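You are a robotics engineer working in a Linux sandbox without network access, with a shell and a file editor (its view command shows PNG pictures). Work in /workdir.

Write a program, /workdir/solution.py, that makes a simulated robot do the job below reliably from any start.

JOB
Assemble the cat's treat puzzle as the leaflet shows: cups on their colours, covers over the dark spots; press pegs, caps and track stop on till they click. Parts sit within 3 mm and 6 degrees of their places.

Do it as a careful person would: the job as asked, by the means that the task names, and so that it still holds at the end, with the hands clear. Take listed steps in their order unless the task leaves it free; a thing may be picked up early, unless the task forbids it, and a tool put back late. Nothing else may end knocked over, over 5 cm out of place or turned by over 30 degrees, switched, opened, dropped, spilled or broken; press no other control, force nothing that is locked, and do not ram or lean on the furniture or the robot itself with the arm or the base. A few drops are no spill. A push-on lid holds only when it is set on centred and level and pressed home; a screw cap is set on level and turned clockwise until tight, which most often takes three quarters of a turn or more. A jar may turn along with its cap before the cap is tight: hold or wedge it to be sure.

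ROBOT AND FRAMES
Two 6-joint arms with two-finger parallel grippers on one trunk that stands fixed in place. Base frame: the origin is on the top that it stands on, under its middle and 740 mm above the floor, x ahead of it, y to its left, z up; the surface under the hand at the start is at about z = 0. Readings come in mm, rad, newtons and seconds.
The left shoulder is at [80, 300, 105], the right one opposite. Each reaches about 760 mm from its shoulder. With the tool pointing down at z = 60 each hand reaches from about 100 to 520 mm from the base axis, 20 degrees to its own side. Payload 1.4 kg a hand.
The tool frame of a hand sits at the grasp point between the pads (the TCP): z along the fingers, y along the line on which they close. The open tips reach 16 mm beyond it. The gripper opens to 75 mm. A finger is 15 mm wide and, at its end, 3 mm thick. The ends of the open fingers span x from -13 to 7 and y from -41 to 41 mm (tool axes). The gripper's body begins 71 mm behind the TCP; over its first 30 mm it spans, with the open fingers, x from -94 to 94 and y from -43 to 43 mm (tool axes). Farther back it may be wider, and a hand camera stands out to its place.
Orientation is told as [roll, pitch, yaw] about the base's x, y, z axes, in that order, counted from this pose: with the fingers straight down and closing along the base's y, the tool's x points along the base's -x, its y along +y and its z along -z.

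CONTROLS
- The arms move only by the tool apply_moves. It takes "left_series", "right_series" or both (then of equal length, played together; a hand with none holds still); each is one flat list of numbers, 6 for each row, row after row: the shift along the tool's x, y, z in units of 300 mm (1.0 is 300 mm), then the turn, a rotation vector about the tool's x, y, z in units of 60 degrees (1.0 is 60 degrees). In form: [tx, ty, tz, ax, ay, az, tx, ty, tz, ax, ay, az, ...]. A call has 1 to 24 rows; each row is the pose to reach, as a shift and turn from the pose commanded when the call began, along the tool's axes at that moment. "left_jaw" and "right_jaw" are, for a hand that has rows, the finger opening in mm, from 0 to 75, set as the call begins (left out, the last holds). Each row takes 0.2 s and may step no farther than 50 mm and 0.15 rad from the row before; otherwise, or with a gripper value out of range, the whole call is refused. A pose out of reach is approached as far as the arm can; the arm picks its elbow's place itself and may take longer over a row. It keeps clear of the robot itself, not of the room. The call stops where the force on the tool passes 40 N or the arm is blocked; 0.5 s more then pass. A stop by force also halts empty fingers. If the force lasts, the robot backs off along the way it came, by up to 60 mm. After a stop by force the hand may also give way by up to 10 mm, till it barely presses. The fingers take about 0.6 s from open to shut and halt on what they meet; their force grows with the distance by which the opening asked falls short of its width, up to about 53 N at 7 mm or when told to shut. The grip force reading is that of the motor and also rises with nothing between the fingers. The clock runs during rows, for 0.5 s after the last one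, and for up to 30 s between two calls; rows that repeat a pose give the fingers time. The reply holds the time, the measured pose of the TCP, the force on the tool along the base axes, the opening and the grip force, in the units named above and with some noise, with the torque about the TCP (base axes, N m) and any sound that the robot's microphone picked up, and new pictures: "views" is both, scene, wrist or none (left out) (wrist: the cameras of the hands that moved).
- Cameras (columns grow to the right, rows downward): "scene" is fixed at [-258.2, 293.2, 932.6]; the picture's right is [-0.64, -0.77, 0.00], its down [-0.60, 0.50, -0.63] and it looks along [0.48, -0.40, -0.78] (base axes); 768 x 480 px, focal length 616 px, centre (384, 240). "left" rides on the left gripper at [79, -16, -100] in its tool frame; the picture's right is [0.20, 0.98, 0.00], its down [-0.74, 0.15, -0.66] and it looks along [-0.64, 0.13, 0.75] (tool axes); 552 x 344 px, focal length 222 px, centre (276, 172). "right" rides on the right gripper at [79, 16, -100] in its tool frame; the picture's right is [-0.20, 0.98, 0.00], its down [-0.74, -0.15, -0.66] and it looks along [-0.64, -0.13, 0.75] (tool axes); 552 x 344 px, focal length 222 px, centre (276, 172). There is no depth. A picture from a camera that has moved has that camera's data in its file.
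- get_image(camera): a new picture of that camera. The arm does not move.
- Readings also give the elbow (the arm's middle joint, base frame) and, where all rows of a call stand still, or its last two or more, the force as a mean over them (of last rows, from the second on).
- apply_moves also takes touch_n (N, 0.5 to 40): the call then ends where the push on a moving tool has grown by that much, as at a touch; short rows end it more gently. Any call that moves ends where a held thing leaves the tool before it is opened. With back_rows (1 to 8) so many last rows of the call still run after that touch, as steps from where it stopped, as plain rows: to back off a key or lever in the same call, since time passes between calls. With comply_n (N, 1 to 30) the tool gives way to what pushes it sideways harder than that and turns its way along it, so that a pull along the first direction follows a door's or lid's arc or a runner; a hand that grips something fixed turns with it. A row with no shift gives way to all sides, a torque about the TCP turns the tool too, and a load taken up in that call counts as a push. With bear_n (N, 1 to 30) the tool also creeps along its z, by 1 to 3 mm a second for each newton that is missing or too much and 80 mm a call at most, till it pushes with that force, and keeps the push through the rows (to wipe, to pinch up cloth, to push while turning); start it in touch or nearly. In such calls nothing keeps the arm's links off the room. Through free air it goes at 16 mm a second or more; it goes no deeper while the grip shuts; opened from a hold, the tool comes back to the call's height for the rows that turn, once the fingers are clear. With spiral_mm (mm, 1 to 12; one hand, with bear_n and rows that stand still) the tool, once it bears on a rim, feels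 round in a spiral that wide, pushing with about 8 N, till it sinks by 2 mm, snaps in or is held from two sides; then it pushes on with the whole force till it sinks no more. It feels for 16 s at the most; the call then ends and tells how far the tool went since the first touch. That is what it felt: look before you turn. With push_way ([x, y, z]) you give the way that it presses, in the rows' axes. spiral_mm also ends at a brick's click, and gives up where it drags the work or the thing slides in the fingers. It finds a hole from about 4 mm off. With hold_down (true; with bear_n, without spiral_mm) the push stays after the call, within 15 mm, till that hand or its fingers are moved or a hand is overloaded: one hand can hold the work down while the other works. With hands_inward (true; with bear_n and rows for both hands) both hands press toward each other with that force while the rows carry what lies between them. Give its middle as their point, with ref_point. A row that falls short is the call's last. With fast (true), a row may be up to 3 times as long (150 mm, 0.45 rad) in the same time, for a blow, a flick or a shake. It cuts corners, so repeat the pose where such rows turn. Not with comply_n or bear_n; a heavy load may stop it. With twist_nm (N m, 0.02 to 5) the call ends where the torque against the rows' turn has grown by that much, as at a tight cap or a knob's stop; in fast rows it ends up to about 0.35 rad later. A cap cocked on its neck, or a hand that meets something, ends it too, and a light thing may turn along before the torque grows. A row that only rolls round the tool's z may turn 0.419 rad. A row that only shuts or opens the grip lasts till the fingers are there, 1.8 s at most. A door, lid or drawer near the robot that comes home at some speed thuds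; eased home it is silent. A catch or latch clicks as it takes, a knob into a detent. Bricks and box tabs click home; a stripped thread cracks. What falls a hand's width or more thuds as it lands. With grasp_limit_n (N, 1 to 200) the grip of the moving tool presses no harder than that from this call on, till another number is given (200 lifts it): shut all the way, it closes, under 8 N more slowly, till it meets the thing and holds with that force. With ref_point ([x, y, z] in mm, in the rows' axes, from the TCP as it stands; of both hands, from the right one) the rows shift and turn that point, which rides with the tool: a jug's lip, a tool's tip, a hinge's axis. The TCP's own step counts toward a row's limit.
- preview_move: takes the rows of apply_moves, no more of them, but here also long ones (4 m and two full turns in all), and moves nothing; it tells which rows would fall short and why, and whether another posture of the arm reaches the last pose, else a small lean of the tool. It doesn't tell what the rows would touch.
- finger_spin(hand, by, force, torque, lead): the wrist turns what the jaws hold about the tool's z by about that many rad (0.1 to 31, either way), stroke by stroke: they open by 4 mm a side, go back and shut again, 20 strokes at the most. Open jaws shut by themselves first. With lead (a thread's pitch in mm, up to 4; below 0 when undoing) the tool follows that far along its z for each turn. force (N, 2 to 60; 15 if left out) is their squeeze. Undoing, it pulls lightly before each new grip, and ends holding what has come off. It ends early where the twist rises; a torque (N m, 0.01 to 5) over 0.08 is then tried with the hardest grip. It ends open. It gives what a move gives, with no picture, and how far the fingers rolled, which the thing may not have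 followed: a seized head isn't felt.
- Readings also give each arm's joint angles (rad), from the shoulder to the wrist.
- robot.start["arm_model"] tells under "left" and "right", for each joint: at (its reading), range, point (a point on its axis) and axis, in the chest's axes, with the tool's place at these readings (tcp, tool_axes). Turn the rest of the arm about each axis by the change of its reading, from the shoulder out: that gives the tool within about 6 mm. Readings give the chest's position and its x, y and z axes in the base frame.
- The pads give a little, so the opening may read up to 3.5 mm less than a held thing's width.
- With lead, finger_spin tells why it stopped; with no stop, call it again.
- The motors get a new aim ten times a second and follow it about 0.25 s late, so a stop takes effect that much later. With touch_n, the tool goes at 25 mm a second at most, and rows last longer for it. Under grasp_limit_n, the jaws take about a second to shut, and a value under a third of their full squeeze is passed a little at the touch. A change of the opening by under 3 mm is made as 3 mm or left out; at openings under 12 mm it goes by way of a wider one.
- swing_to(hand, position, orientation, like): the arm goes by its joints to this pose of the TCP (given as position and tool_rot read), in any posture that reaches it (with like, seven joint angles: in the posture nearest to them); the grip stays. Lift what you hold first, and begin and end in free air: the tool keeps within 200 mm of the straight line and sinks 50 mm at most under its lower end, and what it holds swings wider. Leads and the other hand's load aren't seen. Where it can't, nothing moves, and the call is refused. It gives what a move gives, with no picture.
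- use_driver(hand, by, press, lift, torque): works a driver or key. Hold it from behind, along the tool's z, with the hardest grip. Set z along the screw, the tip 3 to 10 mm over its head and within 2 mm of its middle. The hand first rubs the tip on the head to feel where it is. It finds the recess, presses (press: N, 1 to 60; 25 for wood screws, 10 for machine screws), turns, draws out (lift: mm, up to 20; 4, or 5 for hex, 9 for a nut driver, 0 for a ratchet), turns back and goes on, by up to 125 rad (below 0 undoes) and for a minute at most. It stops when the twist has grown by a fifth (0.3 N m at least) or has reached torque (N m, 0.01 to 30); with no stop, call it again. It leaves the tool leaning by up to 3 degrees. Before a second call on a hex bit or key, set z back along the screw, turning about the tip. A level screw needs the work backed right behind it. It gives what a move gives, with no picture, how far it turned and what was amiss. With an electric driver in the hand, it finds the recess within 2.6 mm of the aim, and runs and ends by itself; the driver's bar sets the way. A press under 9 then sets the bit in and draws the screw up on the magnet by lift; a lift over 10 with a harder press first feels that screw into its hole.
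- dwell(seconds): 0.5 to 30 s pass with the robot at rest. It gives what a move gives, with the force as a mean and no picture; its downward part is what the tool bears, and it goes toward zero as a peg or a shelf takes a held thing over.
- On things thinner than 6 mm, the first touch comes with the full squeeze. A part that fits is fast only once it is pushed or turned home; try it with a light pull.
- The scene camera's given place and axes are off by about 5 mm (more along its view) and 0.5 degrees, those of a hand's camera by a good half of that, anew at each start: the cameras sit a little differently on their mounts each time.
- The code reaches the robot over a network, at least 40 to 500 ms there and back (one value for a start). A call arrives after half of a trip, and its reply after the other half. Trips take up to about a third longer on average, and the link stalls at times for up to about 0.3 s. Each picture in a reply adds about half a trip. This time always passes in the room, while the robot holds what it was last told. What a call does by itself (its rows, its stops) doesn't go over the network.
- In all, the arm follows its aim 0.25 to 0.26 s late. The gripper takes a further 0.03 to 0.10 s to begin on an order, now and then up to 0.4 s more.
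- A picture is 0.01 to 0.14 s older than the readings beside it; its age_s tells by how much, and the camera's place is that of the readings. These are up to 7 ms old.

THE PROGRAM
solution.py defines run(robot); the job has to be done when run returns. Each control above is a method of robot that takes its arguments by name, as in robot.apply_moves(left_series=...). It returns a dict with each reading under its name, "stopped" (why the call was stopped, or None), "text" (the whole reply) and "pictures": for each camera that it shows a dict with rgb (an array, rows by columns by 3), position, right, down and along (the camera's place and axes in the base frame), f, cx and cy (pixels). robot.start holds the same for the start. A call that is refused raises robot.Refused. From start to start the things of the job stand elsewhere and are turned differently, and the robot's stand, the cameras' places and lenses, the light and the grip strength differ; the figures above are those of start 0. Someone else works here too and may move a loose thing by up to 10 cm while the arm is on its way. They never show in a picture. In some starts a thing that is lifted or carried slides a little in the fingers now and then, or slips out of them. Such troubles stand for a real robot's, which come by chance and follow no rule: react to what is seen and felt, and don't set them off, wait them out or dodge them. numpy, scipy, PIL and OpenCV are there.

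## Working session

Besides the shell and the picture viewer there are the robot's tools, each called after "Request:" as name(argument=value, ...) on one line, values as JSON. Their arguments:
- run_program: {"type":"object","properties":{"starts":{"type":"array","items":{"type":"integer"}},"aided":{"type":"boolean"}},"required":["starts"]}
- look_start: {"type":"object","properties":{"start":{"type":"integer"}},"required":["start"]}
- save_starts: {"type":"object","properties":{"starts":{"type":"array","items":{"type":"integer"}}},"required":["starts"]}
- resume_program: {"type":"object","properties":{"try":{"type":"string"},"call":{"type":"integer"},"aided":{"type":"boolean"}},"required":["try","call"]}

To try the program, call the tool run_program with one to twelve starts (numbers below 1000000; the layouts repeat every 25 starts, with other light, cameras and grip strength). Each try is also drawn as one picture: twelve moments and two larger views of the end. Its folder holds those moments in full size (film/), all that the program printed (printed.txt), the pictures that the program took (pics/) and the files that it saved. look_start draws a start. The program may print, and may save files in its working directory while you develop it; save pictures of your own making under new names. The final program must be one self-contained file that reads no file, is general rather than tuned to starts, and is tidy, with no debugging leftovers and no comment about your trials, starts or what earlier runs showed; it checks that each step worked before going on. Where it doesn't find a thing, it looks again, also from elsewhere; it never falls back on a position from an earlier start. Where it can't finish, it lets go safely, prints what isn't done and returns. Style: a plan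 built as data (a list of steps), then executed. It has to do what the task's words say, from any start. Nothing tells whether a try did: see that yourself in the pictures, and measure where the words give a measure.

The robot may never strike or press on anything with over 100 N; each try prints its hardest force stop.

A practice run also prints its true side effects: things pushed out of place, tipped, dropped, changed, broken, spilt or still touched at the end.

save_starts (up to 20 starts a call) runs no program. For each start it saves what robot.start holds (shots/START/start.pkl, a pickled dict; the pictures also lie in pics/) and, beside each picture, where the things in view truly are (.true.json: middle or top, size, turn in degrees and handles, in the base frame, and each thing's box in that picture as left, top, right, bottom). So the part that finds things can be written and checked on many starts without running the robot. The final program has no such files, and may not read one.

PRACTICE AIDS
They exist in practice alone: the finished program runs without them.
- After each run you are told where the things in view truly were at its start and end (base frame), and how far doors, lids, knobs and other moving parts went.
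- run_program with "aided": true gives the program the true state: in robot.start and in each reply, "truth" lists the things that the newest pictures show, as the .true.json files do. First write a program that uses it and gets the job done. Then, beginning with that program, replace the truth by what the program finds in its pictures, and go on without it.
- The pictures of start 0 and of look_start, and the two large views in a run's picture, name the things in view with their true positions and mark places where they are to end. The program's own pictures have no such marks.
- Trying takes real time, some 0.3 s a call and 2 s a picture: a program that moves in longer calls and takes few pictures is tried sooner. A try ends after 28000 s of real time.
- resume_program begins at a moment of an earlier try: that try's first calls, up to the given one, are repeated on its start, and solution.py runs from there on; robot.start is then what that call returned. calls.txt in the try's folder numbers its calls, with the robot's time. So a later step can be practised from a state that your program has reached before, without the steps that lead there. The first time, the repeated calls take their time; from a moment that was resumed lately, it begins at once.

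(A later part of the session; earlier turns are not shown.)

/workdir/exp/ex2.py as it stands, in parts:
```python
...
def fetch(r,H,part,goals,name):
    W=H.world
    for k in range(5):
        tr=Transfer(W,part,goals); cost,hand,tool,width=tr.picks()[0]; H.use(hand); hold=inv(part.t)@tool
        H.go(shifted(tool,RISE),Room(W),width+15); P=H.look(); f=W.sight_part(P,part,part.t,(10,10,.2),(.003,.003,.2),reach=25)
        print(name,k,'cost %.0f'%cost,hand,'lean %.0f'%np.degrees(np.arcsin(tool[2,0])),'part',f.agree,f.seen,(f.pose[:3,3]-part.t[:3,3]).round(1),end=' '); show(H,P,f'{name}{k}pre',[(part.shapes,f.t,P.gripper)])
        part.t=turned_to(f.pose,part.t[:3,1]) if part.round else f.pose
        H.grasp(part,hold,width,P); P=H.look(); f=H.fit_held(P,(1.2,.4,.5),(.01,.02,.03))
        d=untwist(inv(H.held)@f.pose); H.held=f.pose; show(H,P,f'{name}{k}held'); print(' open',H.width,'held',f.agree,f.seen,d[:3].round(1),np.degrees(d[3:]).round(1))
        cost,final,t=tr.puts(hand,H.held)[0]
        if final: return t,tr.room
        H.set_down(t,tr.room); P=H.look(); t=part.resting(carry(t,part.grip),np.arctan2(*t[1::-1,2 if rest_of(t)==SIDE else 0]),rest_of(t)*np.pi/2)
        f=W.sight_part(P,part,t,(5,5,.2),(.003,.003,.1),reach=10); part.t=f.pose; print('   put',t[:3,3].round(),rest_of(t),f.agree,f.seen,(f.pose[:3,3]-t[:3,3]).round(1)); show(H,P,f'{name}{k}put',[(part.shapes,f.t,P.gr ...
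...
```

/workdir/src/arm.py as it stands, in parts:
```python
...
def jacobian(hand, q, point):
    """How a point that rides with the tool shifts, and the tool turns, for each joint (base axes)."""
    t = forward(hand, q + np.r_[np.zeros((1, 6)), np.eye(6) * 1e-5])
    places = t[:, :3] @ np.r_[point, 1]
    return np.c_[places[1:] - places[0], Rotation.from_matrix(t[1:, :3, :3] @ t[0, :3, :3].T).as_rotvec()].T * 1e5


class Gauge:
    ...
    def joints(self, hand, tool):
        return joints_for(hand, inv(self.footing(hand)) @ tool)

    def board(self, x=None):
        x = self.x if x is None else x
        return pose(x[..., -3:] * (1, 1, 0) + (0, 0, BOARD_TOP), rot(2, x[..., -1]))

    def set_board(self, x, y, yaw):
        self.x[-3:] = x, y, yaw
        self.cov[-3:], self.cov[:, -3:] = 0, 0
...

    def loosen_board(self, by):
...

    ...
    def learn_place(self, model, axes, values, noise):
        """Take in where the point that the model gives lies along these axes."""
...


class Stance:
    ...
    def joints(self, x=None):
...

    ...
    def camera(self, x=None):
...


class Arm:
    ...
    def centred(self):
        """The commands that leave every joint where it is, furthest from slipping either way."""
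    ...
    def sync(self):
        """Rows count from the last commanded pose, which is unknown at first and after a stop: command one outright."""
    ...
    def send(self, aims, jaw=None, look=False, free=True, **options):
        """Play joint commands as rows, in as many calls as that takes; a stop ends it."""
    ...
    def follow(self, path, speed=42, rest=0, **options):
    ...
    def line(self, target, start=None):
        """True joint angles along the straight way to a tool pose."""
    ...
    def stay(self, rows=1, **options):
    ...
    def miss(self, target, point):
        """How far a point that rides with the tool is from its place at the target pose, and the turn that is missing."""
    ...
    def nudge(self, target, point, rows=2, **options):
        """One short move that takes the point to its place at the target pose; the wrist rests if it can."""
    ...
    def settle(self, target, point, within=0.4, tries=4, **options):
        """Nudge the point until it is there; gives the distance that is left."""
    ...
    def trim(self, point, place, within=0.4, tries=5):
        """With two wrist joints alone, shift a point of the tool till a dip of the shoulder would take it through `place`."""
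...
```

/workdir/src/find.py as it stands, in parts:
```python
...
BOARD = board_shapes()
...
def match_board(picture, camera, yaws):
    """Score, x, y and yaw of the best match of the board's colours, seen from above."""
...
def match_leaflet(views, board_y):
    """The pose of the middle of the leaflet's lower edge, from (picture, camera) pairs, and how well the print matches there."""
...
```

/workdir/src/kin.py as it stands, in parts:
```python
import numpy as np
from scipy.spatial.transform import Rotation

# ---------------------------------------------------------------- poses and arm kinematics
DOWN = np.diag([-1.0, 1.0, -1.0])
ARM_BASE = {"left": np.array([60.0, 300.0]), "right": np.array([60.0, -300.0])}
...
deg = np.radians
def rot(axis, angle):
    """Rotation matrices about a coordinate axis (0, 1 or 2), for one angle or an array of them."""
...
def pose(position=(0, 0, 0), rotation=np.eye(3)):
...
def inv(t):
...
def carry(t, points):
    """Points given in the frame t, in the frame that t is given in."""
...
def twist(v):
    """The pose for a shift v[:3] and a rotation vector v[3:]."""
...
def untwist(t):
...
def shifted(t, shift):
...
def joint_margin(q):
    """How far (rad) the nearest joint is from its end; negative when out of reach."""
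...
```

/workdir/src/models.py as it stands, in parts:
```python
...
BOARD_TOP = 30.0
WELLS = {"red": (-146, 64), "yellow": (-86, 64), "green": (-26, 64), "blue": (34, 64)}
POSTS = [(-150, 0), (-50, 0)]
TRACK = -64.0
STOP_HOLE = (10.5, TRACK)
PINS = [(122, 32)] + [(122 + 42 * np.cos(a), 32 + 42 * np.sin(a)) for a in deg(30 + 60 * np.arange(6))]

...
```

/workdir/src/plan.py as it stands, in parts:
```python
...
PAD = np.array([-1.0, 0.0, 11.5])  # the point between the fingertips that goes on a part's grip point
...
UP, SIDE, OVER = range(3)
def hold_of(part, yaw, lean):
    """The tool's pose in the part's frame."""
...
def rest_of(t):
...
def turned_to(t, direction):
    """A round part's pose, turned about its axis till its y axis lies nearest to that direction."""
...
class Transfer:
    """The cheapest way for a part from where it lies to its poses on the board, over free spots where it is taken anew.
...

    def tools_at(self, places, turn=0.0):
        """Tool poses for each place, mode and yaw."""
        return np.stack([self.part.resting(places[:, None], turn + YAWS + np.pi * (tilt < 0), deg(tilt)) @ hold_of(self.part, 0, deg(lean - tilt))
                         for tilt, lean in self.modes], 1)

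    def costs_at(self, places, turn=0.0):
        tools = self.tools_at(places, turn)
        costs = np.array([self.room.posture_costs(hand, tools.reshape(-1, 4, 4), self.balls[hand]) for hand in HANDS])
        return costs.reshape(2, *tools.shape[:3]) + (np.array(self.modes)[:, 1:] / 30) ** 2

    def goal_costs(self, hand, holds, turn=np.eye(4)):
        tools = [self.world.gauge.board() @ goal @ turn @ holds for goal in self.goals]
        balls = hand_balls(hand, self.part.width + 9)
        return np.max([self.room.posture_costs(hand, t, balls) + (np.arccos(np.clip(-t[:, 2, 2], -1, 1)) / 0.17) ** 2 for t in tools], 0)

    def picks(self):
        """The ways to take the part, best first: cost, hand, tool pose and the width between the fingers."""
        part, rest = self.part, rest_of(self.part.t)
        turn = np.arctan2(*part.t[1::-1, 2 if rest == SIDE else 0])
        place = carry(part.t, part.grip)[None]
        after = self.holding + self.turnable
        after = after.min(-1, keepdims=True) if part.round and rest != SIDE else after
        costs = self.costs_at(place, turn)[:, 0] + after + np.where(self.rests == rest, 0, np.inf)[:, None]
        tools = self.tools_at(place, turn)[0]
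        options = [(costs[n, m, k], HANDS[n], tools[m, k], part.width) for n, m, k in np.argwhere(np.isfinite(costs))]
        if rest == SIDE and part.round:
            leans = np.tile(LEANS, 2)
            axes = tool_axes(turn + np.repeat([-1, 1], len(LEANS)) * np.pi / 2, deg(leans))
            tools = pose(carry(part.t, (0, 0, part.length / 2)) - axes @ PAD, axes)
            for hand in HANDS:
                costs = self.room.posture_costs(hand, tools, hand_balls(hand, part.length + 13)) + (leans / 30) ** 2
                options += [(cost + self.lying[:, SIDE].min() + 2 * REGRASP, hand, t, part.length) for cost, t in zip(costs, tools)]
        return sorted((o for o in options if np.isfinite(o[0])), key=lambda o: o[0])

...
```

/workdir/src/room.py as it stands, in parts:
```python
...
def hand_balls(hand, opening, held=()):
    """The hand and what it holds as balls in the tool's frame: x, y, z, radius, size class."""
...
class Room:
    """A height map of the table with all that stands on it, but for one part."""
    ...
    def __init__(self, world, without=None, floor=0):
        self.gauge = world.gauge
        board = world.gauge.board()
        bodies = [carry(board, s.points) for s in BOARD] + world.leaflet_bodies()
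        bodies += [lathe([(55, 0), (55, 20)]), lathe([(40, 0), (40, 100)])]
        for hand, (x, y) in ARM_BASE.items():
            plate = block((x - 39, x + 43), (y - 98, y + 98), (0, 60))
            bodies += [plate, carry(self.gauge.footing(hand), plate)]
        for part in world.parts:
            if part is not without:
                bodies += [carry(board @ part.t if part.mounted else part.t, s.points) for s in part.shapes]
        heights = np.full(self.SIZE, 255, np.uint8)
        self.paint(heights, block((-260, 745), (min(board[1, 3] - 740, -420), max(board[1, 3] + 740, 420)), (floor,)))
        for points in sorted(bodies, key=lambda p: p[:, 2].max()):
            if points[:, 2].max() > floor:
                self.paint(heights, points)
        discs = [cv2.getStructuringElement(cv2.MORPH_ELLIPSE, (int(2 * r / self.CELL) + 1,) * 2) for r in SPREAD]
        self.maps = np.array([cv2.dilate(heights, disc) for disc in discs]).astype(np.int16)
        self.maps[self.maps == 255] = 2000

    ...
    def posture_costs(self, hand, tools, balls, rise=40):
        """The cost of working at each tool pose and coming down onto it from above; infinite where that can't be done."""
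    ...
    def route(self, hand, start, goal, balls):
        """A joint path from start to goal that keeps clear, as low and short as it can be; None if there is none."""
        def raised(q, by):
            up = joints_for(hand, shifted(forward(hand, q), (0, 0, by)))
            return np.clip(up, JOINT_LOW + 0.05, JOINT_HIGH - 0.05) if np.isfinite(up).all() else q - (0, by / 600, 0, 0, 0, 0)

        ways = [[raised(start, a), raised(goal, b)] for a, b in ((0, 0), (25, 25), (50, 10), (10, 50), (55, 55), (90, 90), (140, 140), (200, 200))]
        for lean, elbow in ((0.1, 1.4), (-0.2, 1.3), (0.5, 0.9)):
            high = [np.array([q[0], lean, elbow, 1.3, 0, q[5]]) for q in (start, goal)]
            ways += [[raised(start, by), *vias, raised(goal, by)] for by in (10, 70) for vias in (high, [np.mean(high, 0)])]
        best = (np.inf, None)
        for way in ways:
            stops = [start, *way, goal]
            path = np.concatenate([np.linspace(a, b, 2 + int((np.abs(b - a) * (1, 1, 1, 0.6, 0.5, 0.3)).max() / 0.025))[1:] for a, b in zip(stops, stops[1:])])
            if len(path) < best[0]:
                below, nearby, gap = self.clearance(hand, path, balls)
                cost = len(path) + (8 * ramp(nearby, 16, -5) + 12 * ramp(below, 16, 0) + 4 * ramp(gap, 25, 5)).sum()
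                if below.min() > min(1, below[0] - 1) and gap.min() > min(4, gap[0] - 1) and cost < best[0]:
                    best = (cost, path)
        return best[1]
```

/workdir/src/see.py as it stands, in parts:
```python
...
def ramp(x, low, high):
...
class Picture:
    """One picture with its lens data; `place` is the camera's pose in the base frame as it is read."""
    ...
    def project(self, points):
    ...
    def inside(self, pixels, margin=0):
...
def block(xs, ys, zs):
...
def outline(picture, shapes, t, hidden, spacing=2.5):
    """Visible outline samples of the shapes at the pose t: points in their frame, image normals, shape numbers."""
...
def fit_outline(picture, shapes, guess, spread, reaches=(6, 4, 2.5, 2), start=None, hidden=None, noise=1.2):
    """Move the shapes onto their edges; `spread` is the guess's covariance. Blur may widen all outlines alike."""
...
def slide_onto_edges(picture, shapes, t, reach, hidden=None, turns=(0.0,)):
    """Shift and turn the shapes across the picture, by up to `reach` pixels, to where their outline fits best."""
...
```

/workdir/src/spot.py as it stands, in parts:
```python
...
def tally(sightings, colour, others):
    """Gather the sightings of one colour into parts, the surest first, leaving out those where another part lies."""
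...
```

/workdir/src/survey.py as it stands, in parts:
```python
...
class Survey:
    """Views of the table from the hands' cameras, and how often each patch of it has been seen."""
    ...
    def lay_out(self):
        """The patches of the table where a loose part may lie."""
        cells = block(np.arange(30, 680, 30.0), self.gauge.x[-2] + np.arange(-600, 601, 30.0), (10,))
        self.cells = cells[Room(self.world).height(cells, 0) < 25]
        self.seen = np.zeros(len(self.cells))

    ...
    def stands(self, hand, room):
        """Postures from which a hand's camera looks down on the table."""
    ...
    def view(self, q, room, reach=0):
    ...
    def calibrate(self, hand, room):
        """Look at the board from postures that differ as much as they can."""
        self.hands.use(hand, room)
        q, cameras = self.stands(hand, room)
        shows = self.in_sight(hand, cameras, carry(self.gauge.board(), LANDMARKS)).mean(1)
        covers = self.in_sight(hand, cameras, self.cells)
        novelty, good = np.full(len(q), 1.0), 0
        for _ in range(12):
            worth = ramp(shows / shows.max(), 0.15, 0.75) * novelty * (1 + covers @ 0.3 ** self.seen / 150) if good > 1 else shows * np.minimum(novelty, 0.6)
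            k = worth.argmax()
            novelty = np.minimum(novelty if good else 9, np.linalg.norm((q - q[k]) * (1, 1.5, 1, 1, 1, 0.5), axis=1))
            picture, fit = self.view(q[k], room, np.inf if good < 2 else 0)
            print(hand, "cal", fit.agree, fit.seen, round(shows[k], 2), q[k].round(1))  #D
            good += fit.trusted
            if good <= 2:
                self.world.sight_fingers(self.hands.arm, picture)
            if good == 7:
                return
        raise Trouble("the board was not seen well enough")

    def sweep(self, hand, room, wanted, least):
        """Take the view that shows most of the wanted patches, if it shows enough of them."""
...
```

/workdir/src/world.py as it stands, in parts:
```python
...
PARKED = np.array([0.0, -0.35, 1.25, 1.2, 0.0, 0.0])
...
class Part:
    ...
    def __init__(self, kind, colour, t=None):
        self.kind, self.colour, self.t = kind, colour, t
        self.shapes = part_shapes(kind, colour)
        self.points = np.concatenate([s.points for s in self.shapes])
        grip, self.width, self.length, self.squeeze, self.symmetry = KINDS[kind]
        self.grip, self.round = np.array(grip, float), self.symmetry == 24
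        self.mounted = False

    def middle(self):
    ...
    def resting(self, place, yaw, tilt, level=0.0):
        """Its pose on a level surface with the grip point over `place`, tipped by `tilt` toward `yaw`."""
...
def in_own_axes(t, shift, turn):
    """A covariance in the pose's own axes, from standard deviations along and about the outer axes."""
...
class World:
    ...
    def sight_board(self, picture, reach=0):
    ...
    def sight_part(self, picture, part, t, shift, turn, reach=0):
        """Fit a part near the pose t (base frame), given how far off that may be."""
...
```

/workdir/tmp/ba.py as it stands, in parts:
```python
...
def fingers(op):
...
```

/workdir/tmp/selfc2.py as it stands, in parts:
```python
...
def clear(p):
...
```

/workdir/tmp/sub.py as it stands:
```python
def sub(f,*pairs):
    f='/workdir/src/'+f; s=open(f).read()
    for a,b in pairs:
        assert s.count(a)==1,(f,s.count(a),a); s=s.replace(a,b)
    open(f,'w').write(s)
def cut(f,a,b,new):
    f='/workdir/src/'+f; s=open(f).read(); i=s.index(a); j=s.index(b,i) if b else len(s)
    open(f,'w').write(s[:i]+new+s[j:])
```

```bash
cd /workdir/src; cat > handle.py <<'E'
from plan import *

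# ---------------------------------------------------------------- taking, carrying and setting down
RISE = np.array([0.0, 0.0, 40.0])
UPWARD = np.array([0.0, 0.0, 1.0])
TIPS = np.array([(6.2, 16.0), (-7.3, 16.0)])  # x and z of a fingertip's corners


class Trouble(Exception):
    """Something did not go as planned; the step is begun anew from what is seen then."""


class Hands:
    """Moves of the two arms, one at a time, and the part that is in hand with its pose `held` in the tool's frame."""

    def __init__(self, world):
        self.world, self.gauge = world, world.gauge
        self.arm = self.part = self.held = self.doubt = self.width = None

    def held_bodies(self):
        return [carry(self.held, s.points) for s in self.part.shapes] if self.part else []

    def look(self):
        return self.world.picture(self.arm, self.held_bodies())

    def use(self, hand, room):
        if self.arm is not None and self.arm.hand != hand:
            self.travel(PARKED, room, look=False)
        self.arm = self.world.arms[hand]

    def travel(self, goal, room, jaw=None, look=True):
        """Go to these joint angles by a clear way."""
        arm = self.arm
        if not arm.synced:
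            arm.sync()
        path = room.route(arm.hand, arm.q, goal, hand_balls(arm.hand, max(arm.opening, jaw or 0), self.held_bodies()))
        if path is None:
            raise Trouble("no clear way")
        arm.follow(path, rest=int(look), look=look, jaw=jaw)
        self.check_hold()
        if arm.halted:
            raise Trouble("the arm was stopped on its way")

    def go(self, tool, room, jaw=None):
        goal = self.gauge.joints(self.arm.hand, tool)
        if joint_margin(goal) < 0.01:
            raise Trouble("out of reach")
        self.travel(goal, room, jaw)

    def slide(self, tool, speed=14, look=False, **options):
        """Go straight to a tool pose, as far as the joints allow."""
        path = self.arm.line(tool)
        path = path[:np.r_[joint_margin(path) > 0.005, False].argmin()]
        if len(path):
            self.arm.follow(path, speed, rest=int(look), look=look, **options)
        self.check_hold()

    def check_hold(self):
        if self.part and self.arm.opening < self.width / 2:
            self.part.t, self.part.lost = self.arm.tool @ self.held, True
            self.part = None
            raise Trouble("the part slipped out")

    def touch_down(self, tool, point):
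        """Come down past a tool pose till something stops the hand; gives the height above that pose, or None."""
        for depth in (4.5, 9, 14):
            self.arm.nudge(shifted(tool, -depth * UPWARD), point, rows=4, free=False)
            height = -self.arm.miss(tool, point)[2]
            if height > 2.3 - depth:
                return height
        return None

    def feel_table(self, tool):
        """Set the open fingertips on the table at this tool pose, to learn its true height."""
        arm = self.arm
        tips = np.array([(x, side * (arm.opening / 2 + 1), z) for x, z in TIPS for side in (-1, 1)])
        level = shifted(tool, -carry(tool, tips)[:, 2].min() * UPWARD)
        self.slide(shifted(level, 4 * UPWARD))
        self.touch_down(level, PAD)
        stance, tip = arm.stance(), pose(tips[carry(arm.tool, tips)[:, 2].argmin()])
        height = (arm.tool @ tip)[2, 3]
        dbg("table at %.1f" % height)  #D
        if abs(height) > 5:
            raise Trouble("the table is not where it should be")
        self.gauge.learn_place(lambda x: stance.tool(x) @ tip, UPWARD[None], -0.2, 0.4)

    def grasp(self, part, hold, width, picture):
        """Come down on a part that the picture shows, shut the fingers and lift it. `hold` is the tool's pose on it."""
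        arm = self.arm
        if part.kind in ("peg", "stop", "cap") and part.middle()[2] < BOARD_TOP:
            self.feel_table(part.t @ hold)
            part.t = self.world.sight_part(picture, part, part.t, (3, 3, 0.1), (0.003, 0.003, 0.05)).pose
        self.slide(part.t @ hold, 10)
        tool = part.t @ hold
        if arm.halted or arm.settle(tool, PAD, within=1.5, tries=2) > 4:
            raise Trouble("the hand did not get down to the part")
        arm.stay(3, jaw=0, grasp_limit_n=part.squeeze)
        held, self.width = inv(arm.tool) @ part.t, arm.opening
        dbg("grasp", (inv(tool) @ arm.tool)[:3, 3], "opening", arm.opening)  #D
        if not width - 5 < arm.opening < width + 3:
            arm.stay(3, jaw=width + 15)
            raise Trouble("the fingers did not close on the part")
        if part.round and width == part.width:
            held = turned_to(held, (0, 1, 0))
            held = held @ pose(part.grip, rot(0, -np.arcsin(-held[1, 2]))) @ pose(-part.grip)
        held[1, 3] -= carry(held, part.grip if width == part.width else (0, 0, part.length / 2))[1]
        self.part, self.held, part.mounted = part, held, False
        self.doubt = in_own_axes(held, (1.2, 0.4, 0.6), (0.01, 0.02, 0.03))
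        self.slide(shifted(tool, RISE), look=True)
        self.sight_held(self.look(), fresh=True)

    def sight_held(self, picture, fresh=False):
        """Refine the pose of the part in hand if it has just been taken; find it again if it has slid."""
        shapes, tool = self.part.shapes, inv(self.gauge.mount(self.arm.hand))
        guess = tool @ self.held
        fit = fit_outline(picture, shapes, guess, self.doubt, (4, 3, 2, 2), None, picture.gripper)
        loose = in_own_axes(self.held, (3, 0.4, 3), (0.02, 0.12, 0.06))
        start = slide_onto_edges(picture, shapes, guess, 14, picture.gripper, deg([-12, -6, 0, 6, 12]))
        other = fit_outline(picture, shapes, guess, loose, (5, 3, 2, 2), start, picture.gripper)
        apart = np.abs(picture.project(carry(other.t, self.part.points)) - picture.project(carry(fit.t, self.part.points))).mean()
        slid = other.agree > 1.2 * fit.agree + 6 and other.share > 0.45 and apart > 0.7
        dbg_held(self, picture, fit, other, apart, slid)  #D
        if slid or fresh:
            fit = other if slid else fit
            self.held, self.doubt = inv(tool) @ fit.t, fit.cov

    def learn_height(self, point, above):
        """Take in a touch: this point of the part lies lower in the hand than was thought, by `above`."""
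        axes = (self.arm.tool @ self.held)[:3, :3]
        h = np.r_[axes[2], np.cross(point, axes[2])]
        gain = self.doubt @ h / (h @ self.doubt @ h + 0.8 ** 2)
        self.held, self.doubt = self.held @ twist(-above * gain), self.doubt - np.outer(gain, h @ self.doubt)

    def release(self, clear=13):
        """Let go of the part where it is, and rise."""
        arm, part = self.arm, self.part
        part.t, self.part = arm.tool @ self.held, None
        arm.stay(2, jaw=self.width + clear + 2)
        self.slide(shifted(arm.tool, RISE), look=True)

    def set_down(self, t, room):
        """Put the part in hand on the table at the pose t."""
        part = self.part
        self.go(shifted(t @ inv(self.held), RISE * 0.7), room)
        self.sight_held(self.look())
        tool = t @ inv(self.held)
        self.slide(shifted(tool, 3 * UPWARD), 10)
        height = self.touch_down(tool, PAD)
        dbg("down at", height)  #D
        if height is None or height > 6:
            raise Trouble("the place is not free")
        self.release()
        rest = rest_of(part.t)
        tilt = rest_of(part.t) * 90 + 4 * (rest == SIDE and part.kind == "peg")
        part.t = part.resting(carry(part.t, part.grip), np.arctan2(*part.t[1::-1, 2 if rest == SIDE else 0]) + np.pi * (rest == OVER), deg(tilt))
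E
cat > fitting.py <<'E'
from survey import *

# ---------------------------------------------------------------- putting a part into its place on the board
ORIGIN = np.zeros(3)


class Fitter:
    """Ways to mount the part in hand. Each takes the part's goal, a pose in the board's frame."""

    def __init__(self, hands):
        self.hands, self.world, self.gauge = hands, hands.world, hands.gauge

    def place(self, goal):
        """Where the part is, from its goal along the board's axes."""
        return (inv(self.gauge.board()) @ self.hands.arm.tool @ self.hands.held - goal)[:3, 3]

    def tool_for(self, goal, offset):
        return self.gauge.board() @ shifted(goal, offset) @ inv(self.hands.held)

    def look(self):
        """See anew where the board lies and how the part sits in the fingers."""
        picture = self.hands.look()
        if self.hands.part:
            self.hands.sight_held(picture)
        for doubt, reach in ((0.5, 0), (6, 20), (50, np.inf)):
            self.gauge.loosen_board(doubt)
            fit = self.world.sight_board(picture, reach)
            dbg_board(self, picture, fit, reach)  #D
            if fit.trusted:
                return picture
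        raise Trouble("the board is not in sight")

    def hover(self, goal, offset, room):
        for _ in range(2):
            self.hands.go(self.tool_for(goal, offset), room)
            self.look()
            if np.linalg.norm(self.place(goal) - offset) < 12:
                break

    def find_way_in(self, goal, mouth, catch):
        """Try the likeliest spots till the part sinks in. It meets the board `mouth` above its goal, and goes in from `catch` off."""
        hands, arm = self.hands, self.hands.arm
        spots = block(*[np.arange(-5, 5.1, 0.25)] * 2, (0,))
        apart = np.linalg.norm(spots[:, None] - spots, axis=-1)
        odds = np.exp(-np.linalg.norm(spots, axis=1) / 0.7)
        for attempt in range(12):
            spot = spots[(ramp(apart, catch + 0.6, catch - 0.6) @ odds).argmax()]
            if attempt == 0 or not 1 < self.place(goal)[2] - mouth < 6:
                hands.slide(self.tool_for(goal, spot + (0, 0, mouth + 3.5)), 10, look=True)
            self.look()
            if self.place(goal)[2] < mouth + 1.2 or np.linalg.norm(self.place(goal)[:2] - spot[:2]) > 5:
                hands.slide(self.tool_for(goal, spot + (0, 0, mouth + 3.5)), 10)
            point = hands.held[:3, 3]
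            arm.trim(point, carry(self.gauge.board(), goal[:3, 3] + spot + (0, 0, mouth - 0.5)))
            dbg("aimed", spot[:2], self.place(goal))  #D
            arm.dip(point, self.place(goal)[2] - mouth + 6.5)
            hands.check_hold()
            if -4 < self.place(goal)[2] - mouth < -1.2:
                arm.dip(point, 5)
            at = self.place(goal)
            dbg("dipped", at, dbg_true(self))  #D
            if at[2] < mouth - 2.8 or arm.clicks:
                return
            hands.learn_height(ORIGIN, at[2] - mouth + 0.5)
            odds *= 1 - 0.8 * ramp(np.linalg.norm((spots - self.place(goal))[:, :2], axis=1), catch + 0.6, catch - 0.6)
            arm.dip(point, -3.5, look=True)
        raise Trouble("the part found no way in")

    def press(self, goal):
        """Push straight down, harder and harder, till the part clicks."""
        arm = self.hands.arm
        give = jacobian(arm.hand, arm.q, self.hands.held[:3, 3])[2] / STIFFNESS
        rest, force = arm.centred(), 0
        for stronger in (12, 18, 24, 29, 34, 39, 44):
            if arm.clicks or arm.halted:
                break
            arm.send(rest - give * np.linspace(force, stronger, 3)[1:, None], free=False)
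            force = stronger
            dbg("press", force, self.place(goal), arm.reply[arm.hand + "_ft_force"], arm.clicks, arm.reply["stopped"] or "")  #D
        if not arm.halted:
            arm.send(rest - give * np.array([[force / 2], [0]]), free=False)
        if not arm.clicks:
            raise Trouble("the part did not click")

    def snap_on(self, goal, room, mouth, catch):
        self.hover(goal, (0, 0, mouth + 18), room)
        self.find_way_in(goal, mouth, catch)
        self.press(goal)

    def drop_in(self, goal, room, mouth, catch, lead=0):
        """Lower the part into a loose fit; a thinner pin may lead the way, from `lead` above the mouth."""
        self.hover(goal, (0, 0, mouth + lead + 15), room)
        if lead:
            self.hands.slide(self.tool_for(goal, (0, 0, mouth + lead + 3)), 10)
        self.find_way_in(goal, mouth, catch)
        for below in (2.5, 5):
            self.hands.slide(self.tool_for(goal, (0, 0, -below)), 6, free=False)
            dbg("lowered", self.place(goal), dbg_true(self))  #D
            if self.place(goal)[2] < 2:
                return
        raise Trouble("the part did not go all the way in")

    def slide_in(self, goal, room, entry):
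        """Set the part on the board at `entry` along the track, and push it from there to its goal."""
        hands = self.hands
        start, mouth = entry - goal[0, 3], TRACK_MOUTH - goal[0, 3]
        self.hover(goal, (start, 0, 22), room)
        hands.slide(self.tool_for(goal, (start, 0, 3)), 10)
        height = hands.touch_down(self.tool_for(goal, (start, 0, 0)), hands.held[:3, 3])
        dbg("slider down", height)  #D
        if height is None:
            raise Trouble("the board was not felt")
        hands.learn_height(ORIGIN, height + 0.3)
        for side in (0, 0, 1.2, -1.2, 0, 2.2, -2.2, 0):
            hands.slide(self.tool_for(goal, (mouth + 4, side, -0.5)), 6, look=True, free=False)
            self.look()
            if abs(self.place(goal)[1] - side) > 0.9:
                hands.arm.nudge(self.tool_for(goal, (mouth + 4, side, -0.5)), hands.held[:3, 3], free=False)
            dbg("at mouth", side, self.place(goal) - (mouth, 0, 0))  #D
            hands.slide(self.tool_for(goal, (mouth - 9, side, -0.8)), 5, free=False)
            dbg("entered", self.place(goal) - (mouth, 0, 0), dbg_true(self))  #D
            if self.place(goal)[0] < mouth - 4:
                return self.slide_along(goal)
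        raise Trouble("the slider found no way in")

    def slide_along(self, goal):
        """Push a slider along the track to its goal in short strokes, easing off where it sticks."""
        stuck = 0
        for _ in range(24):
            along = self.place(goal)[0]
            if abs(along) < 0.9 or stuck > 3:
                break
            aim = along - np.clip(along, -20, 20)
            self.hands.slide(self.tool_for(goal, (aim, 0, 0)), 7, look=abs(aim) < 20, free=False)
            dbg("slid", aim, self.place(goal))  #D
            if abs(self.place(goal)[0] - aim) > 7:
                stuck += 1
                self.hands.slide(self.tool_for(goal, (self.place(goal)[0] + 3 * np.sign(along), 0, 0.5)), 5, look=True, free=False)
                self.look()
            elif abs(aim) < 20:
                self.look()
                stuck += 0.6 * (abs(along) < 3)
        if abs(self.place(goal)[0]) > 2.5:
            raise Trouble("the slider sticks")
E
cd ../tmp; python - <<'E'
from sub import *
sub('models.py',("STOP_HOLE = (10.5, TRACK)\n","TRACK_MOUTH = 18.1  # where a slider's middle is when it meets the rails\nSTOP_HOLE = (10.5, TRACK)\n"))
sub('world.py',("self.mounted = False\n","self.mounted = self.lost = False\n"))
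sub('kin.py',("from scipy.spatial.transform import Rotation\n","from scipy.spatial.transform import Rotation\nfrom debug import *  #D\n"))
sub('room.py',("if part is not without:","if part is not without and not part.lost:"),
("""                cost = len(path) + (8 * ramp(nearby, 16, -5) + 12 * ramp(below, 16, 0) + 4 * ramp(gap, 25, 5)).sum()
""","""                lowest = (self.gauge.tool(hand, path)[:, 2] @ np.c_[balls[:, :3], np.ones(len(balls))].T - balls[:, 3]).min(1)
                cost = len(path) + (8 * ramp(nearby, 16, -5) + 12 * ramp(below, 16, 0) + 4 * ramp(gap, 25, 5) + 2 * ramp(lowest, 62, 45)).sum()
"""))
sub('plan.py',("""        return np.max([self.room.posture_costs(hand, t, balls) + (np.arccos(np.clip(-t[:, 2, 2], -1, 1)) / 0.17) ** 2 for t in tools], 0)
""","""        costs = np.max([self.room.posture_costs(hand, t, balls) + (np.arccos(np.clip(-t[:, 2, 2], -1, 1)) / 0.17) ** 2 for t in tools], 0)
        return costs + (self.part.kind == "cover") * (2 * holds[..., 0, 0] ** 2 + 3 * ramp(holds[..., 0, 0], 0, 1))
"""),
("""    def tools_at(self, places, turn=0.0):""","""    def tools_at(self, places, turn=0.0, level=0.0):"""),
("deg(tilt)) @ hold_of(self.part, 0, deg(lean - tilt))","deg(tilt), level) @ hold_of(self.part, 0, deg(lean - tilt))"),
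("""    def costs_at(self, places, turn=0.0):
        tools = self.tools_at(places, turn)""","""    def costs_at(self, places, turn=0.0, level=0.0):
        tools = self.tools_at(places, turn, level)"""),
("place = carry(part.t, part.grip)[None]","place, level = carry(part.t, part.grip)[None], carry(part.t, part.points)[:, 2].min()"),
("self.costs_at(place, turn)[:, 0]","self.costs_at(place, turn, level)[:, 0]"),("self.tools_at(place, turn)[0]","self.tools_at(place, turn, level)[0]"))
sub('survey.py',("""            print(hand, "cal", fit.agree, fit.seen, round(shows[k], 2), q[k].round(1))  #D
""","""            dbg(hand, "cal", fit.agree, fit.seen)  #D
"""),("np.inf if good < 2 else 0","np.inf if good < 1 else 0 if fit.trusted else 15"),("if good == 7:","if good == 6:"),
("""        cells = block(np.arange(30, 680, 30.0), self.gauge.x[-2] + np.arange(-600, 601, 30.0), (10,))
        self.cells = cells[Room(self.world).height(cells, 0) < 25]
""","""        cells = block(np.arange(0, 700, 30.0), self.gauge.x[-2] + np.arange(-630, 631, 30.0), (10,))
        self.cells = cells[Room(self.world).height(cells, 0) < 45]
"""))
s=open('/workdir/src/survey.py').read()+'''
    def find_board(self):
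        """A first fix from the scene camera; the leaflet may stand anywhere behind the board."""
        scene = Picture(self.world.robot.start["pictures"]["scene"])
        yaw = match_board(scene, scene.place, deg(np.arange(0, 360, 8)))[3]
        self.gauge.set_board(*match_board(scene, scene.place, yaw + deg(np.arange(-6, 7, 2)))[1:])
        self.lay_out()
        self.world.leaflet = [pose((505, self.gauge.x[-2] + side, 0)) for side in (-130, 130)]

    def find_leaflet(self, room):
        sheet = carry(pose((545, self.gauge.x[-2], 0), rot(1, deg(28))), block((0,), (-180, -60, 60, 180), (30, 110, 190)))

        def shows(picture):
            seen_at = carry(inv(picture.stance.camera()), sheet)
            pixels = picture.project(seen_at)
            return (picture.inside(pixels) & (picture.at(picture.hidden, pixels) == 0) & (seen_at[:, 2] > 50)).sum()

        q, cameras = self.stands(self.hands.arm.hand, room)
        seen_at = carry(inv(cameras), sheet)
        self.view(q[(self.views[-1].inside(self.views[-1].project(seen_at), 10) & (seen_at[..., 1] < 0)).sum(1).argmax()], room)
        self.hands.travel(PARKED, room, look=False)
        scene = Picture(self.world.robot.get_image(camera="scene")["pictures"]["scene"])
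        views = [(p, p.stance.camera()) for p in sorted(self.views, key=shows)[-3:]] + [(scene, scene.place)]
        leaflet, match = match_leaflet(views, self.gauge.x[-2])
        dbg("leaflet", leaflet[:2, 3], match)  #D
        if match > 0.35:
            self.world.leaflet = [leaflet]

    def take_stock(self, counts):
        """Calibrate both arms on the board, look over the whole table and list the parts, `counts` of each colour."""
        self.find_board()
        room = Room(self.world, floor=55)
        hands = sorted(HANDS, key=lambda hand: -abs(ARM_BASE[hand][1] - self.gauge.x[-2]))
        self.hands.use(hands[1], room)
        for hand in hands:
            self.calibrate(hand, room)
            for _ in range(5):
                if self.sweep(hand, room, ramp(self.seen, 1.4, 0.3), 14) is None:
                    break
        self.find_leaflet(room)
        sightings = [part for picture in self.views for part in spot(self.world, picture, counts)]
        for colour, count in counts.items():
            self.world.parts += [p for p in tally(sightings, colour, self.world.parts)[:count] if p.worth > 0.3 or p.kind == "cup"]
        dbg_stock(self)  #D
        self.views.clear()

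    def search(self, colour, near, refuted):
        """Look for a part that is not where it should be: round that place first, then everywhere."""
        world, room = self.world, Room(self.world, floor=55)
        self.lay_out()
        pictures, sightings = [self.hands.look()], []
        others = [p for p in world.loose() if not p.lost]
        for radius, enough in ((150, 0.8), (150, 1.8), (2000, 0.8), (2000, 1.8)):
            for hand in sorted(HANDS, key=lambda hand: hand != self.hands.arm.hand):
                for _ in range(6):
                    sightings += [p for picture in pictures for p in spot(world, picture, [colour], fallen=True)]
                    found = [p for p in tally(sightings, colour, others) if all(np.linalg.norm(p.middle() - place) > 12 for place in refuted)]
                    dbg("search", colour, [(p.middle().round(), round(p.worth, 2)) for p in found[:3]])  #D
                    if found and found[0].worth > (0.7 if enough < 1 else 0.35):
                        return found[0]
                    wanted = (self.seen < enough) * (np.linalg.norm((self.cells - near)[:, :2], axis=1) < radius)
                    picture = self.sweep(hand, room, wanted, 5)
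                    pictures = [picture] if picture else []
                    self.views.clear()
                    if not pictures:
                        break
        return None
'''
open('/workdir/src/survey.py','w').write(s)
E
cd ../src; cat > job.py <<'E'
from fitting import *

# ---------------------------------------------------------------- the job
SNAP_PEG = (Fitter.snap_on, dict(mouth=7.8, catch=1.3))
PLAN = (  # in the leaflet's order: name, colour, place on the board, the way to mount it and its measures
    [("slider", "teal", (u, TRACK, 0), Fitter.slide_in, dict(entry=29)) for u in (-127.7, -83, -38.3)]
    + [("track stop", "black", (*STOP_HOLE, -10), Fitter.snap_on, dict(mouth=10, catch=1.3))]
    + [("cover", "purple", (*post, 0), Fitter.drop_in, dict(mouth=7.7, catch=1.0, lead=8.8)) for post in POSTS]
    + [("cap", "white", (*post, 9), Fitter.snap_on, dict(mouth=7.5, catch=1.3)) for post in POSTS]
    + [("peg", "orange", (*pin, 0), Fitter.snap_on, dict(mouth=7.8, catch=1.3)) for pin in PINS]
    + [(colour + " cup", colour, (*well, -18), Fitter.drop_in, dict(mouth=18, catch=1.3)) for colour, well in WELLS.items()])


class Job:
    def __init__(self, robot):
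        self.world = World(robot)
        self.hands = Hands(self.world)
        self.survey, self.fitter = Survey(self.hands), Fitter(self.hands)
        self.refuted = []

    def choose(self, colour):
        """A loose part of this colour; one that has got lost is searched for first."""
        parts = self.world.loose(colour)
        lost = [p for p in parts if p.lost]
        if lost or not parts:
            found = self.survey.search(colour, lost[0].middle() if lost else self.world.gauge.board()[:3, 3], self.refuted)
            self.world.parts = [p for p in self.world.parts if p not in lost[:1]] + [found] * bool(found)
            if found is None:
                raise Trouble("no such part was found")
            return found
        return min(parts, key=lambda p: (rest_of(p.t) != UP, np.linalg.norm(p.middle() - self.hands.arm.tool[:3, 3])))

    def recognise(self, part, picture):
        """Fit the part in a close view, either way round if it lies on its side; False if it is not there."""
        guesses = [part.t]
        if part.kind == "peg" and rest_of(part.t) == SIDE:
            middle = part.middle() * (1, 1, 0)
            guesses.append(pose(middle, rot(2, np.pi)) @ pose(-middle) @ part.t)
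        fits = [self.world.sight_part(picture, part, t, (8, 8, 0.2), (0.003, 0.003, 0.2), 22) for t in guesses]
        fit = max(fits, key=lambda f: f.agree)
        dbg_part(self, picture, part, fits)  #D
        if fit.share < 0.45 or fit.agree < 20:
            self.refuted.append(part.middle())
            part.lost = True
            return False
        part.t = turned_to(fit.pose, part.t[:3, 1]) if part.round and rest_of(part.t) != SIDE else fit.pose
        return True

    def take(self, part, transfer):
        """Look at the part from close by, and pick it up in the way that suits its goal."""
        hands, room = self.hands, Room(self.world)
        for _ in range(3):
            picks = transfer.picks()
            if not picks:
                raise Trouble("the part is out of reach")
            cost, hand, tool, width = min(picks, key=lambda o: o[0] + 1.5 * (o[1] != hands.arm.hand))
            hold = inv(part.t) @ tool
            dbg("take", hand, "cost %.1f" % cost, "lean %.0f" % np.degrees(np.arcsin(tool[2, 0])), part.middle(), rest_of(part.t))  #D
            hands.use(hand, room)
            hands.go(shifted(tool, RISE), room, width + 15)
            picture = hands.look()
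            if not self.recognise(part, picture):
                raise Trouble("the part is not where it was")
            change = untwist(inv(tool) @ part.t @ hold)
            if np.linalg.norm(change[:3]) < 14 and np.linalg.norm(change[3:]) < 0.25:
                if np.linalg.norm(change[:3]) > 4 or np.linalg.norm(change[3:]) > 0.1:
                    hands.slide(shifted(part.t @ hold, RISE * 0.8))
                return hands.grasp(part, hold, width, picture)
        raise Trouble("the part's pose stays unclear")

    def fetch(self, colour, goals):
        """Get a part into a hold from which it can be mounted, standing it up or handing it over by way of the table."""
        hands = self.hands
        part = hands.part or self.choose(colour)
        transfer = Transfer(self.world, part, goals)
        for _ in range(8):
            if not hands.part:
                self.take(part, transfer)
            puts = transfer.puts(hands.arm.hand, hands.held)
            if not puts:
                raise Trouble("there is no place for the part")
            _, final, t = puts[0]
            if final:
                return part, t, transfer.room
            hands.set_down(t, transfer.room)
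        raise Trouble("no good hold was found")

    def mount(self, colour, place, way, measures):
        goal = pose(place)
        goals = [goal] + [pose((measures["entry"], *place[1:]))] if "entry" in measures else [goal]
        part, turn, room = self.fetch(colour, goals)
        self.hands.arm.clicks = 0
        way(self.fitter, goal @ turn, room, **measures)
        self.hands.release(9)
        part.t, part.mounted = goal @ turn, True
        self.refuted.clear()
        picture = self.fitter.look()
        fit = self.world.sight_part(picture, part, self.world.gauge.board() @ part.t, (2, 2, 0.5), (0.01, 0.01, 0.05), 6)
        dbg_done(self, picture, part, fit)  #D

    def recover(self):
        """Get the hand clear after a trouble."""
        hands = self.hands
        if not hands.part:
            hands.arm.stay(2, jaw=max(hands.arm.opening, 25))
        try:
            hands.slide(shifted(hands.arm.tool, UPWARD * np.clip(110 - hands.arm.tool[2, 3], 5, 45)), look=True)
        except Trouble:
            pass

    def do(self, name, *step):
        for _ in range(5):
            try:
                dbg("=====", name)  #D
                self.mount(*step)
                return True
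            except Trouble as trouble:
                print(f"{name}: {trouble}")
                dbg("TROUBLE", trouble)  #D
                self.recover()
        return False


def run(robot):
    robot = dbg_wrap(robot)  #D
    job = Job(robot)
    colours = [step[1] for step in PLAN]
    job.survey.take_stock({colour: colours.count(colour) for colour in (*WELLS, "teal", "purple", "orange", "black", "white")})
    for step in dbg_plan(PLAN):
        if not job.do(*step):
            print("not done:", step[0])
            if job.hands.part:
                job.hands.release()
    job.hands.travel(PARKED, Room(job.world), look=False)
E
cat > debug.py <<'E'
"""development only"""
import sys,time,pickle,os,numpy as np
np.set_printoptions(precision=1,suppress=True,linewidth=200)
class _S: robot=None; f=None; n=0; only=None; pics=True
def dbg(*a):
    if _S.robot is None: return
    if _S.f is None: _S.f=open('dbg.txt','w',buffering=1)
    print('%d'%_S.robot.n,*[round(float(x),1) if isinstance(x,(float,np.floating)) else x for x in a],file=_S.f)
class _Log:
    def __init__(s,r): s._r=r; s.start=r.start; s.Refused=r.Refused; s.n=0; s.truth=r.start.get('truth'); s.out=open('calls.pkl','wb'); s.clock=0
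    def __getattr__(s,name):
        f=getattr(s._r,name)
        def g(**k):
            try: o=f(**k)
            except s.Refused as e: dbg('REFUSED',name,e); raise
            s.n+=1; s.clock=o.get('clock',s.clock)
            if o.get('pictures'): s.truth=o.get('truth')
            pickle.dump(dict(n=s.n,name=name,args=k,o={a:b for a,b in o.items() if a not in('pictures',)}),s.out); s.out.flush()
            extra=' / '.join(l for l in o.get('text','').split('\n') if not l.startswith(('clock','left_','right_','chest','picture','left:','right:','scene:')) and l.strip())
            if o.get('stopped') or 'heard' in extra or 'out of reach' in extra: dbg('   !!',o.get('stopped') or '',extra[:200])
            return o
        return g
def dbg_wrap(r): _S.robot=_Log(r); return _S.robot
def dbg_plan(P): return [s for k,s in enumerate(P) if _S.only is None or k in _S.only]
def _shot(pic,items,tag):
    if not _S.pics or _S.robot is None: return
    import cv2; from see import outline,carry
    im=cv2.resize((pic.rgb*255).astype(np.uint8),None,fx=2,fy=2,interpolation=cv2.INTER_CUBIC)
    for S,t,hid in items:
        pts,n,o=outline(pic,S,t,hid)
        for p in pic.project(carry(t,pts)): cv2.circle(im,tuple(np.round((p+.5)*2-.5).astype(int).tolist()),0,(255,0,255),-1)
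    os.makedirs('o',exist_ok=True); cv2.imwrite('o/%04d_%s.jpg'%(_S.robot.n,tag),im[::-1,::-1,::-1],[cv2.IMWRITE_JPEG_QUALITY,92])
def _keep(pic,tag,**k):
    if not _S.pics or _S.robot is None: return
    os.makedirs('k',exist_ok=True); st=pic.stance
    pickle.dump(dict(rgb=(pic.rgb*255).round().astype(np.uint8),f=pic.f,centre=pic.centre,gripper=np.packbits(pic.gripper>0),camera=st.camera(),mount=st.gauge.mount(st.hand),board=st.gauge.board(),truth=_S.robot.truth,**k),open('k/%04d_%s.pkl'%(_S.robot.n,tag),'wb'))
def _near(kind,c):
    T=[t for t in _S.robot.truth or [] if kind in t['name']]
    return min(T,key=lambda t:np.linalg.norm(np.array(t['centre'])-c)) if T else None
def _centre(part,t):
    from kin import carry
    return carry(t,(23*(part.kind=='cover'),0,part.length/2))
def dbg_true(F): return ''
def dbg_held(H,pic,fit,other,apart,slid):
    from see import untwist,inv,fit_outline
    g=inv(H.gauge.mount(H.arm.hand))@H.held; d=untwist(inv(g)@fit.t); e=untwist(inv(g)@other.t); R=H.held[:3,:3]
    dbg('held %d/%d'%(fit.agree,fit.seen),R@d[:3],np.degrees(R@d[3:]),'| %d/%d'%(other.agree,other.seen),R@e[:3],np.degrees(R@e[3:]),'SLID' if slid else '')
    _S.item=(H.part.shapes,other.t if slid else fit.t,pic.gripper); _shot(pic,[_S.item],'held'); _keep(pic,'held',kind=H.part.kind,colour=H.part.colour,guess=g,doubt=H.doubt)
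def dbg_board(F,pic,fit,reach):
    from find import BOARD
    dbg('board %d/%d'%(fit.agree,fit.seen),reach or '',F.gauge.x[-3:]*(1,1,57.3))
    if F.hands.part or not fit.trusted: _shot(pic,[(BOARD,fit.t,pic.hidden)]+[_S.item]*bool(F.hands.part),'held')
def dbg_part(J,pic,part,fits):
    f=max(fits,key=lambda f:f.agree); c=_centre(part,f.pose); t=_near(part.kind,c) if _S.robot else None
    dbg('part',['%d/%d'%(f.agree,f.seen) for f in fits],(f.pose-part.t)[:3,3],'axis %.0f'%np.degrees(np.arctan2(*f.pose[1::-1,2 if abs(f.pose[2,2])<.7 else 0])),('true',c-t['centre'],t['yaw'],t['tilt']) if t else '')
    _shot(pic,[(part.shapes,f.t,pic.gripper)],'part'); _keep(pic,'part',kind=part.kind,colour=part.colour,guess=part.t,t=f.t)
def dbg_done(J,pic,part,fit):
    from see import inv,carry,pose,rot; from find import BOARD
    B=J.world.gauge.board(); c=_centre(part,B@part.t); t=_near(part.kind,c); b=_near('board',c); tr=''
    if t and b: tr=('true',carry(inv(pose((*b['centre'][:2],30),rot(2,np.radians(b['yaw'])))),t['centre'])-_centre(part,part.t),t['tilt'],t['yaw']-b['yaw'])
    dbg('DONE %d/%d'%(fit.agree,fit.seen),(inv(B)@fit.pose-part.t)[:3,3],tr,'clock %.0f cpu %.0f'%(_S.robot.clock,time.process_time()))
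    _shot(pic,[(part.shapes,fit.t,pic.gripper),(BOARD,inv(pic.stance.camera())@B,pic.hidden)],'done'); _keep(pic,'done',kind=part.kind,colour=part.colour,guess=B@part.t)
def dbg_stock(S):
    dbg('stock',' '.join('%s(%.0f,%.0f)%.1f'%(p.colour[:3],*p.middle()[:2],p.worth) for p in S.world.parts),len(S.views),'views clock %.0f cpu %.0f'%(_S.robot.clock,time.process_time()))
E
cd ..; cat > solution.py <<'E'
import sys; sys.path.insert(0,'/workdir/src')
import debug; debug._S.only=[0,3,4,6,8,9,15]
from job import run
E
cd src; python -c "import job"; df -h /workdir | tail -1; du -sh ../runs
```

```text
/dev/vda        252G  2.6G   79G   4% /
1009M	../runs
```

Request:
run_program(starts=[1,7], aided=true)

```text
start 1: the program ran to its end; ended at 1546 s after 748 calls; force stops 3, the hardest at 43 N; side effects: none; picture: runs/019_start1/film.png
truly, at the start (base frame, mm): puzzle board middle [325.0, 0.0, 23.0], turned -90.0 degrees; red treat cup middle [306.0, 478.0, 22.0], turned -130.0 degrees; yellow treat cup middle [496.0, 470.0, 22.0], turned -162.0 degrees; green treat cup middle [246.0, 364.0, 22.0], turned 15.0 degrees; blue treat cup middle [74.0, 108.0, 22.0], turned 90.0 degrees; teal slider middle [160.0, 114.0, 16.0], turned 89.0 degrees; teal slider middle [344.0, -317.0, 16.0], turned -108.0 degrees; teal slider middle [437.0, -446.0, 16.0], turned 18.0 degrees; swivel cover middle [557.0, 205.0, 13.0], turned 88.0 degrees; swivel cover middle [217.0, 251.0, 13.0], turned 151.0 degrees; track stop middle [447.0, -231.0, 10.0], turned -58.0 degrees; pivot cap middle [399.0, 435.0, 9.0], turned -130.0 degrees; pivot cap middle [609.0, 297.0, 9.0], turned 67.0 degrees; orange peg middle [188.0, -27.0, 8.0], turned -168.0 degrees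; orange peg middle [206.0, -276.0, 8.0], turned -75.0 degrees; orange peg middle [466.0, -343.0, 8.0], turned 9.0 degrees
truly, at the end (base frame, mm): puzzle board middle [324.0, 0.0, 23.0], turned -90.0 degrees; red treat cup middle [308.0, 485.0, 22.0], turned -134.0 degrees; yellow treat cup middle [496.0, 470.0, 22.0], turned -162.0 degrees; green treat cup middle [246.0, 364.0, 22.0], turned 15.0 degrees; blue treat cup middle [74.0, 108.0, 22.0], turned 90.0 degrees; teal slider middle [261.0, 127.0, 46.0], turned -89.0 degrees; teal slider middle [344.0, -317.0, 16.0], turned -108.0 degrees; teal slider middle [437.0, -446.0, 16.0], turned 18.0 degrees; swivel cover middle [557.0, 205.0, 13.0], turned 88.0 degrees; swivel cover middle [324.0, 127.0, 43.0], turned -90.0 degrees; pivot cap middle [399.0, 143.0, 27.0], turned 100.0 degrees; pivot cap middle [609.0, 297.0, 9.0], turned 67.0 degrees; orange peg middle [387.0, 503.0, 8.0], turned 177.0 degrees; orange peg middle [206.0, -276.0, 8.0], turned -75.0 degrees; orange peg middle [466.0, -343.0, 8.0], turned 9.0 degrees; orange peg middle [348.0, -154.0, 38.0], turned -132.0 degrees
track stop: the part did not click
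track stop: the part found no way in
track stop: the part did not click
track stop: the part did not click
track stop: the part did not click
not done: track stop
cap: the part did not click
cap: the part did not click
cap: the part did not click
cap: the part did not click
cap: the part did not click
not done: cap
peg: the part slipped out
peg: the part is out of reach
peg: the part did not click
peg: the part did not click
peg: the part did not click
peg: the part did not click
peg: the part found no way in
not done: peg
red cup: the fingers did not close on the part
red cup: the part slipped out
red cup: the part is not where it was
red cup: no such part was found
red cup: no such part was found
not done: red cup

start 7: the program ran to its end; ended at 1236 s after 668 calls; force stops 1, the hardest at 40 N; side effects: none; picture: runs/019_start7/film.png
truly, at the start (base frame, mm): puzzle board middle [237.0, -55.0, 23.0], turned 93.0 degrees; red treat cup middle [199.0, 471.0, 22.0], turned 47.0 degrees; yellow treat cup middle [378.0, 411.0, 22.0], turned 178.0 degrees; green treat cup middle [310.0, 257.0, 22.0], turned -122.0 degrees; blue treat cup middle [284.0, 343.0, 22.0], turned -37.0 degrees; teal slider middle [507.0, -441.0, 16.0], turned 53.0 degrees; teal slider middle [291.0, -321.0, 16.0], turned -114.0 degrees; teal slider middle [436.0, -398.0, 16.0], turned -106.0 degrees; swivel cover middle [491.0, 202.0, 13.0], turned -60.0 degrees; swivel cover middle [408.0, 317.0, 13.0], turned -93.0 degrees; track stop middle [186.0, -297.0, 10.0], turned -39.0 degrees; pivot cap middle [203.0, 332.0, 9.0], turned -16.0 degrees; pivot cap middle [204.0, 169.0, 9.0], turned -105.0 degrees; orange peg middle [494.0, -120.0, 8.0], turned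 -95.0 degrees; orange peg middle [362.0, -446.0, 8.0], turned 98.0 degrees; orange peg middle [359.0, -298.0, 8.0], turned 28.0 degrees
truly, at the end (base frame, mm): puzzle board middle [237.0, -55.0, 23.0], turned 93.0 degrees; red treat cup middle [180.0, -204.0, 38.0], turned -106.0 degrees; yellow treat cup middle [378.0, 411.0, 22.0], turned 178.0 degrees; green treat cup middle [310.0, 257.0, 22.0], turned -122.0 degrees; blue treat cup middle [284.0, 343.0, 22.0], turned -37.0 degrees; teal slider middle [507.0, -441.0, 16.0], turned 53.0 degrees; teal slider middle [307.0, -181.0, 46.0], turned -87.0 degrees; teal slider middle [436.0, -398.0, 16.0], turned -106.0 degrees; swivel cover middle [243.0, -182.0, 43.0], turned 93.0 degrees; swivel cover middle [408.0, 317.0, 13.0], turned -93.0 degrees; pivot cap middle [203.0, 332.0, 9.0], turned -16.0 degrees; pivot cap middle [244.0, -205.0, 48.0], turned -87.0 degrees; orange peg middle [362.0, -446.0, 8.0], turned 98.0 degrees; orange peg middle [296.0, -452.0, 8.0], turned 44.0 degrees; orange peg middle [169.0, -472.0, 8.0], turned -38.0 degrees; orange peg middle [119.0, -403.0, 8.0], turned -152.0 degrees
track stop: the part did not click
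track stop: the part did not click
track stop: the part did not click
track stop: the part did not click
track stop: the part did not click
not done: track stop
peg: the part found no way in
peg: the part found no way in
peg: the part found no way in
peg: the part found no way in
peg: the part found no way in
not done: peg
peg: the part is not where it was
peg: the part is not where it was
peg: the part is out of reach
peg: the part is out of reach
peg: the part is out of reach
not done: peg
red cup: the part did not go all the way in
red cup: the part did not go all the way in
red cup: the part did not go all the way in
red cup: the part did not go all the way in
red cup: the part did not go all the way in
not done: red cup
```

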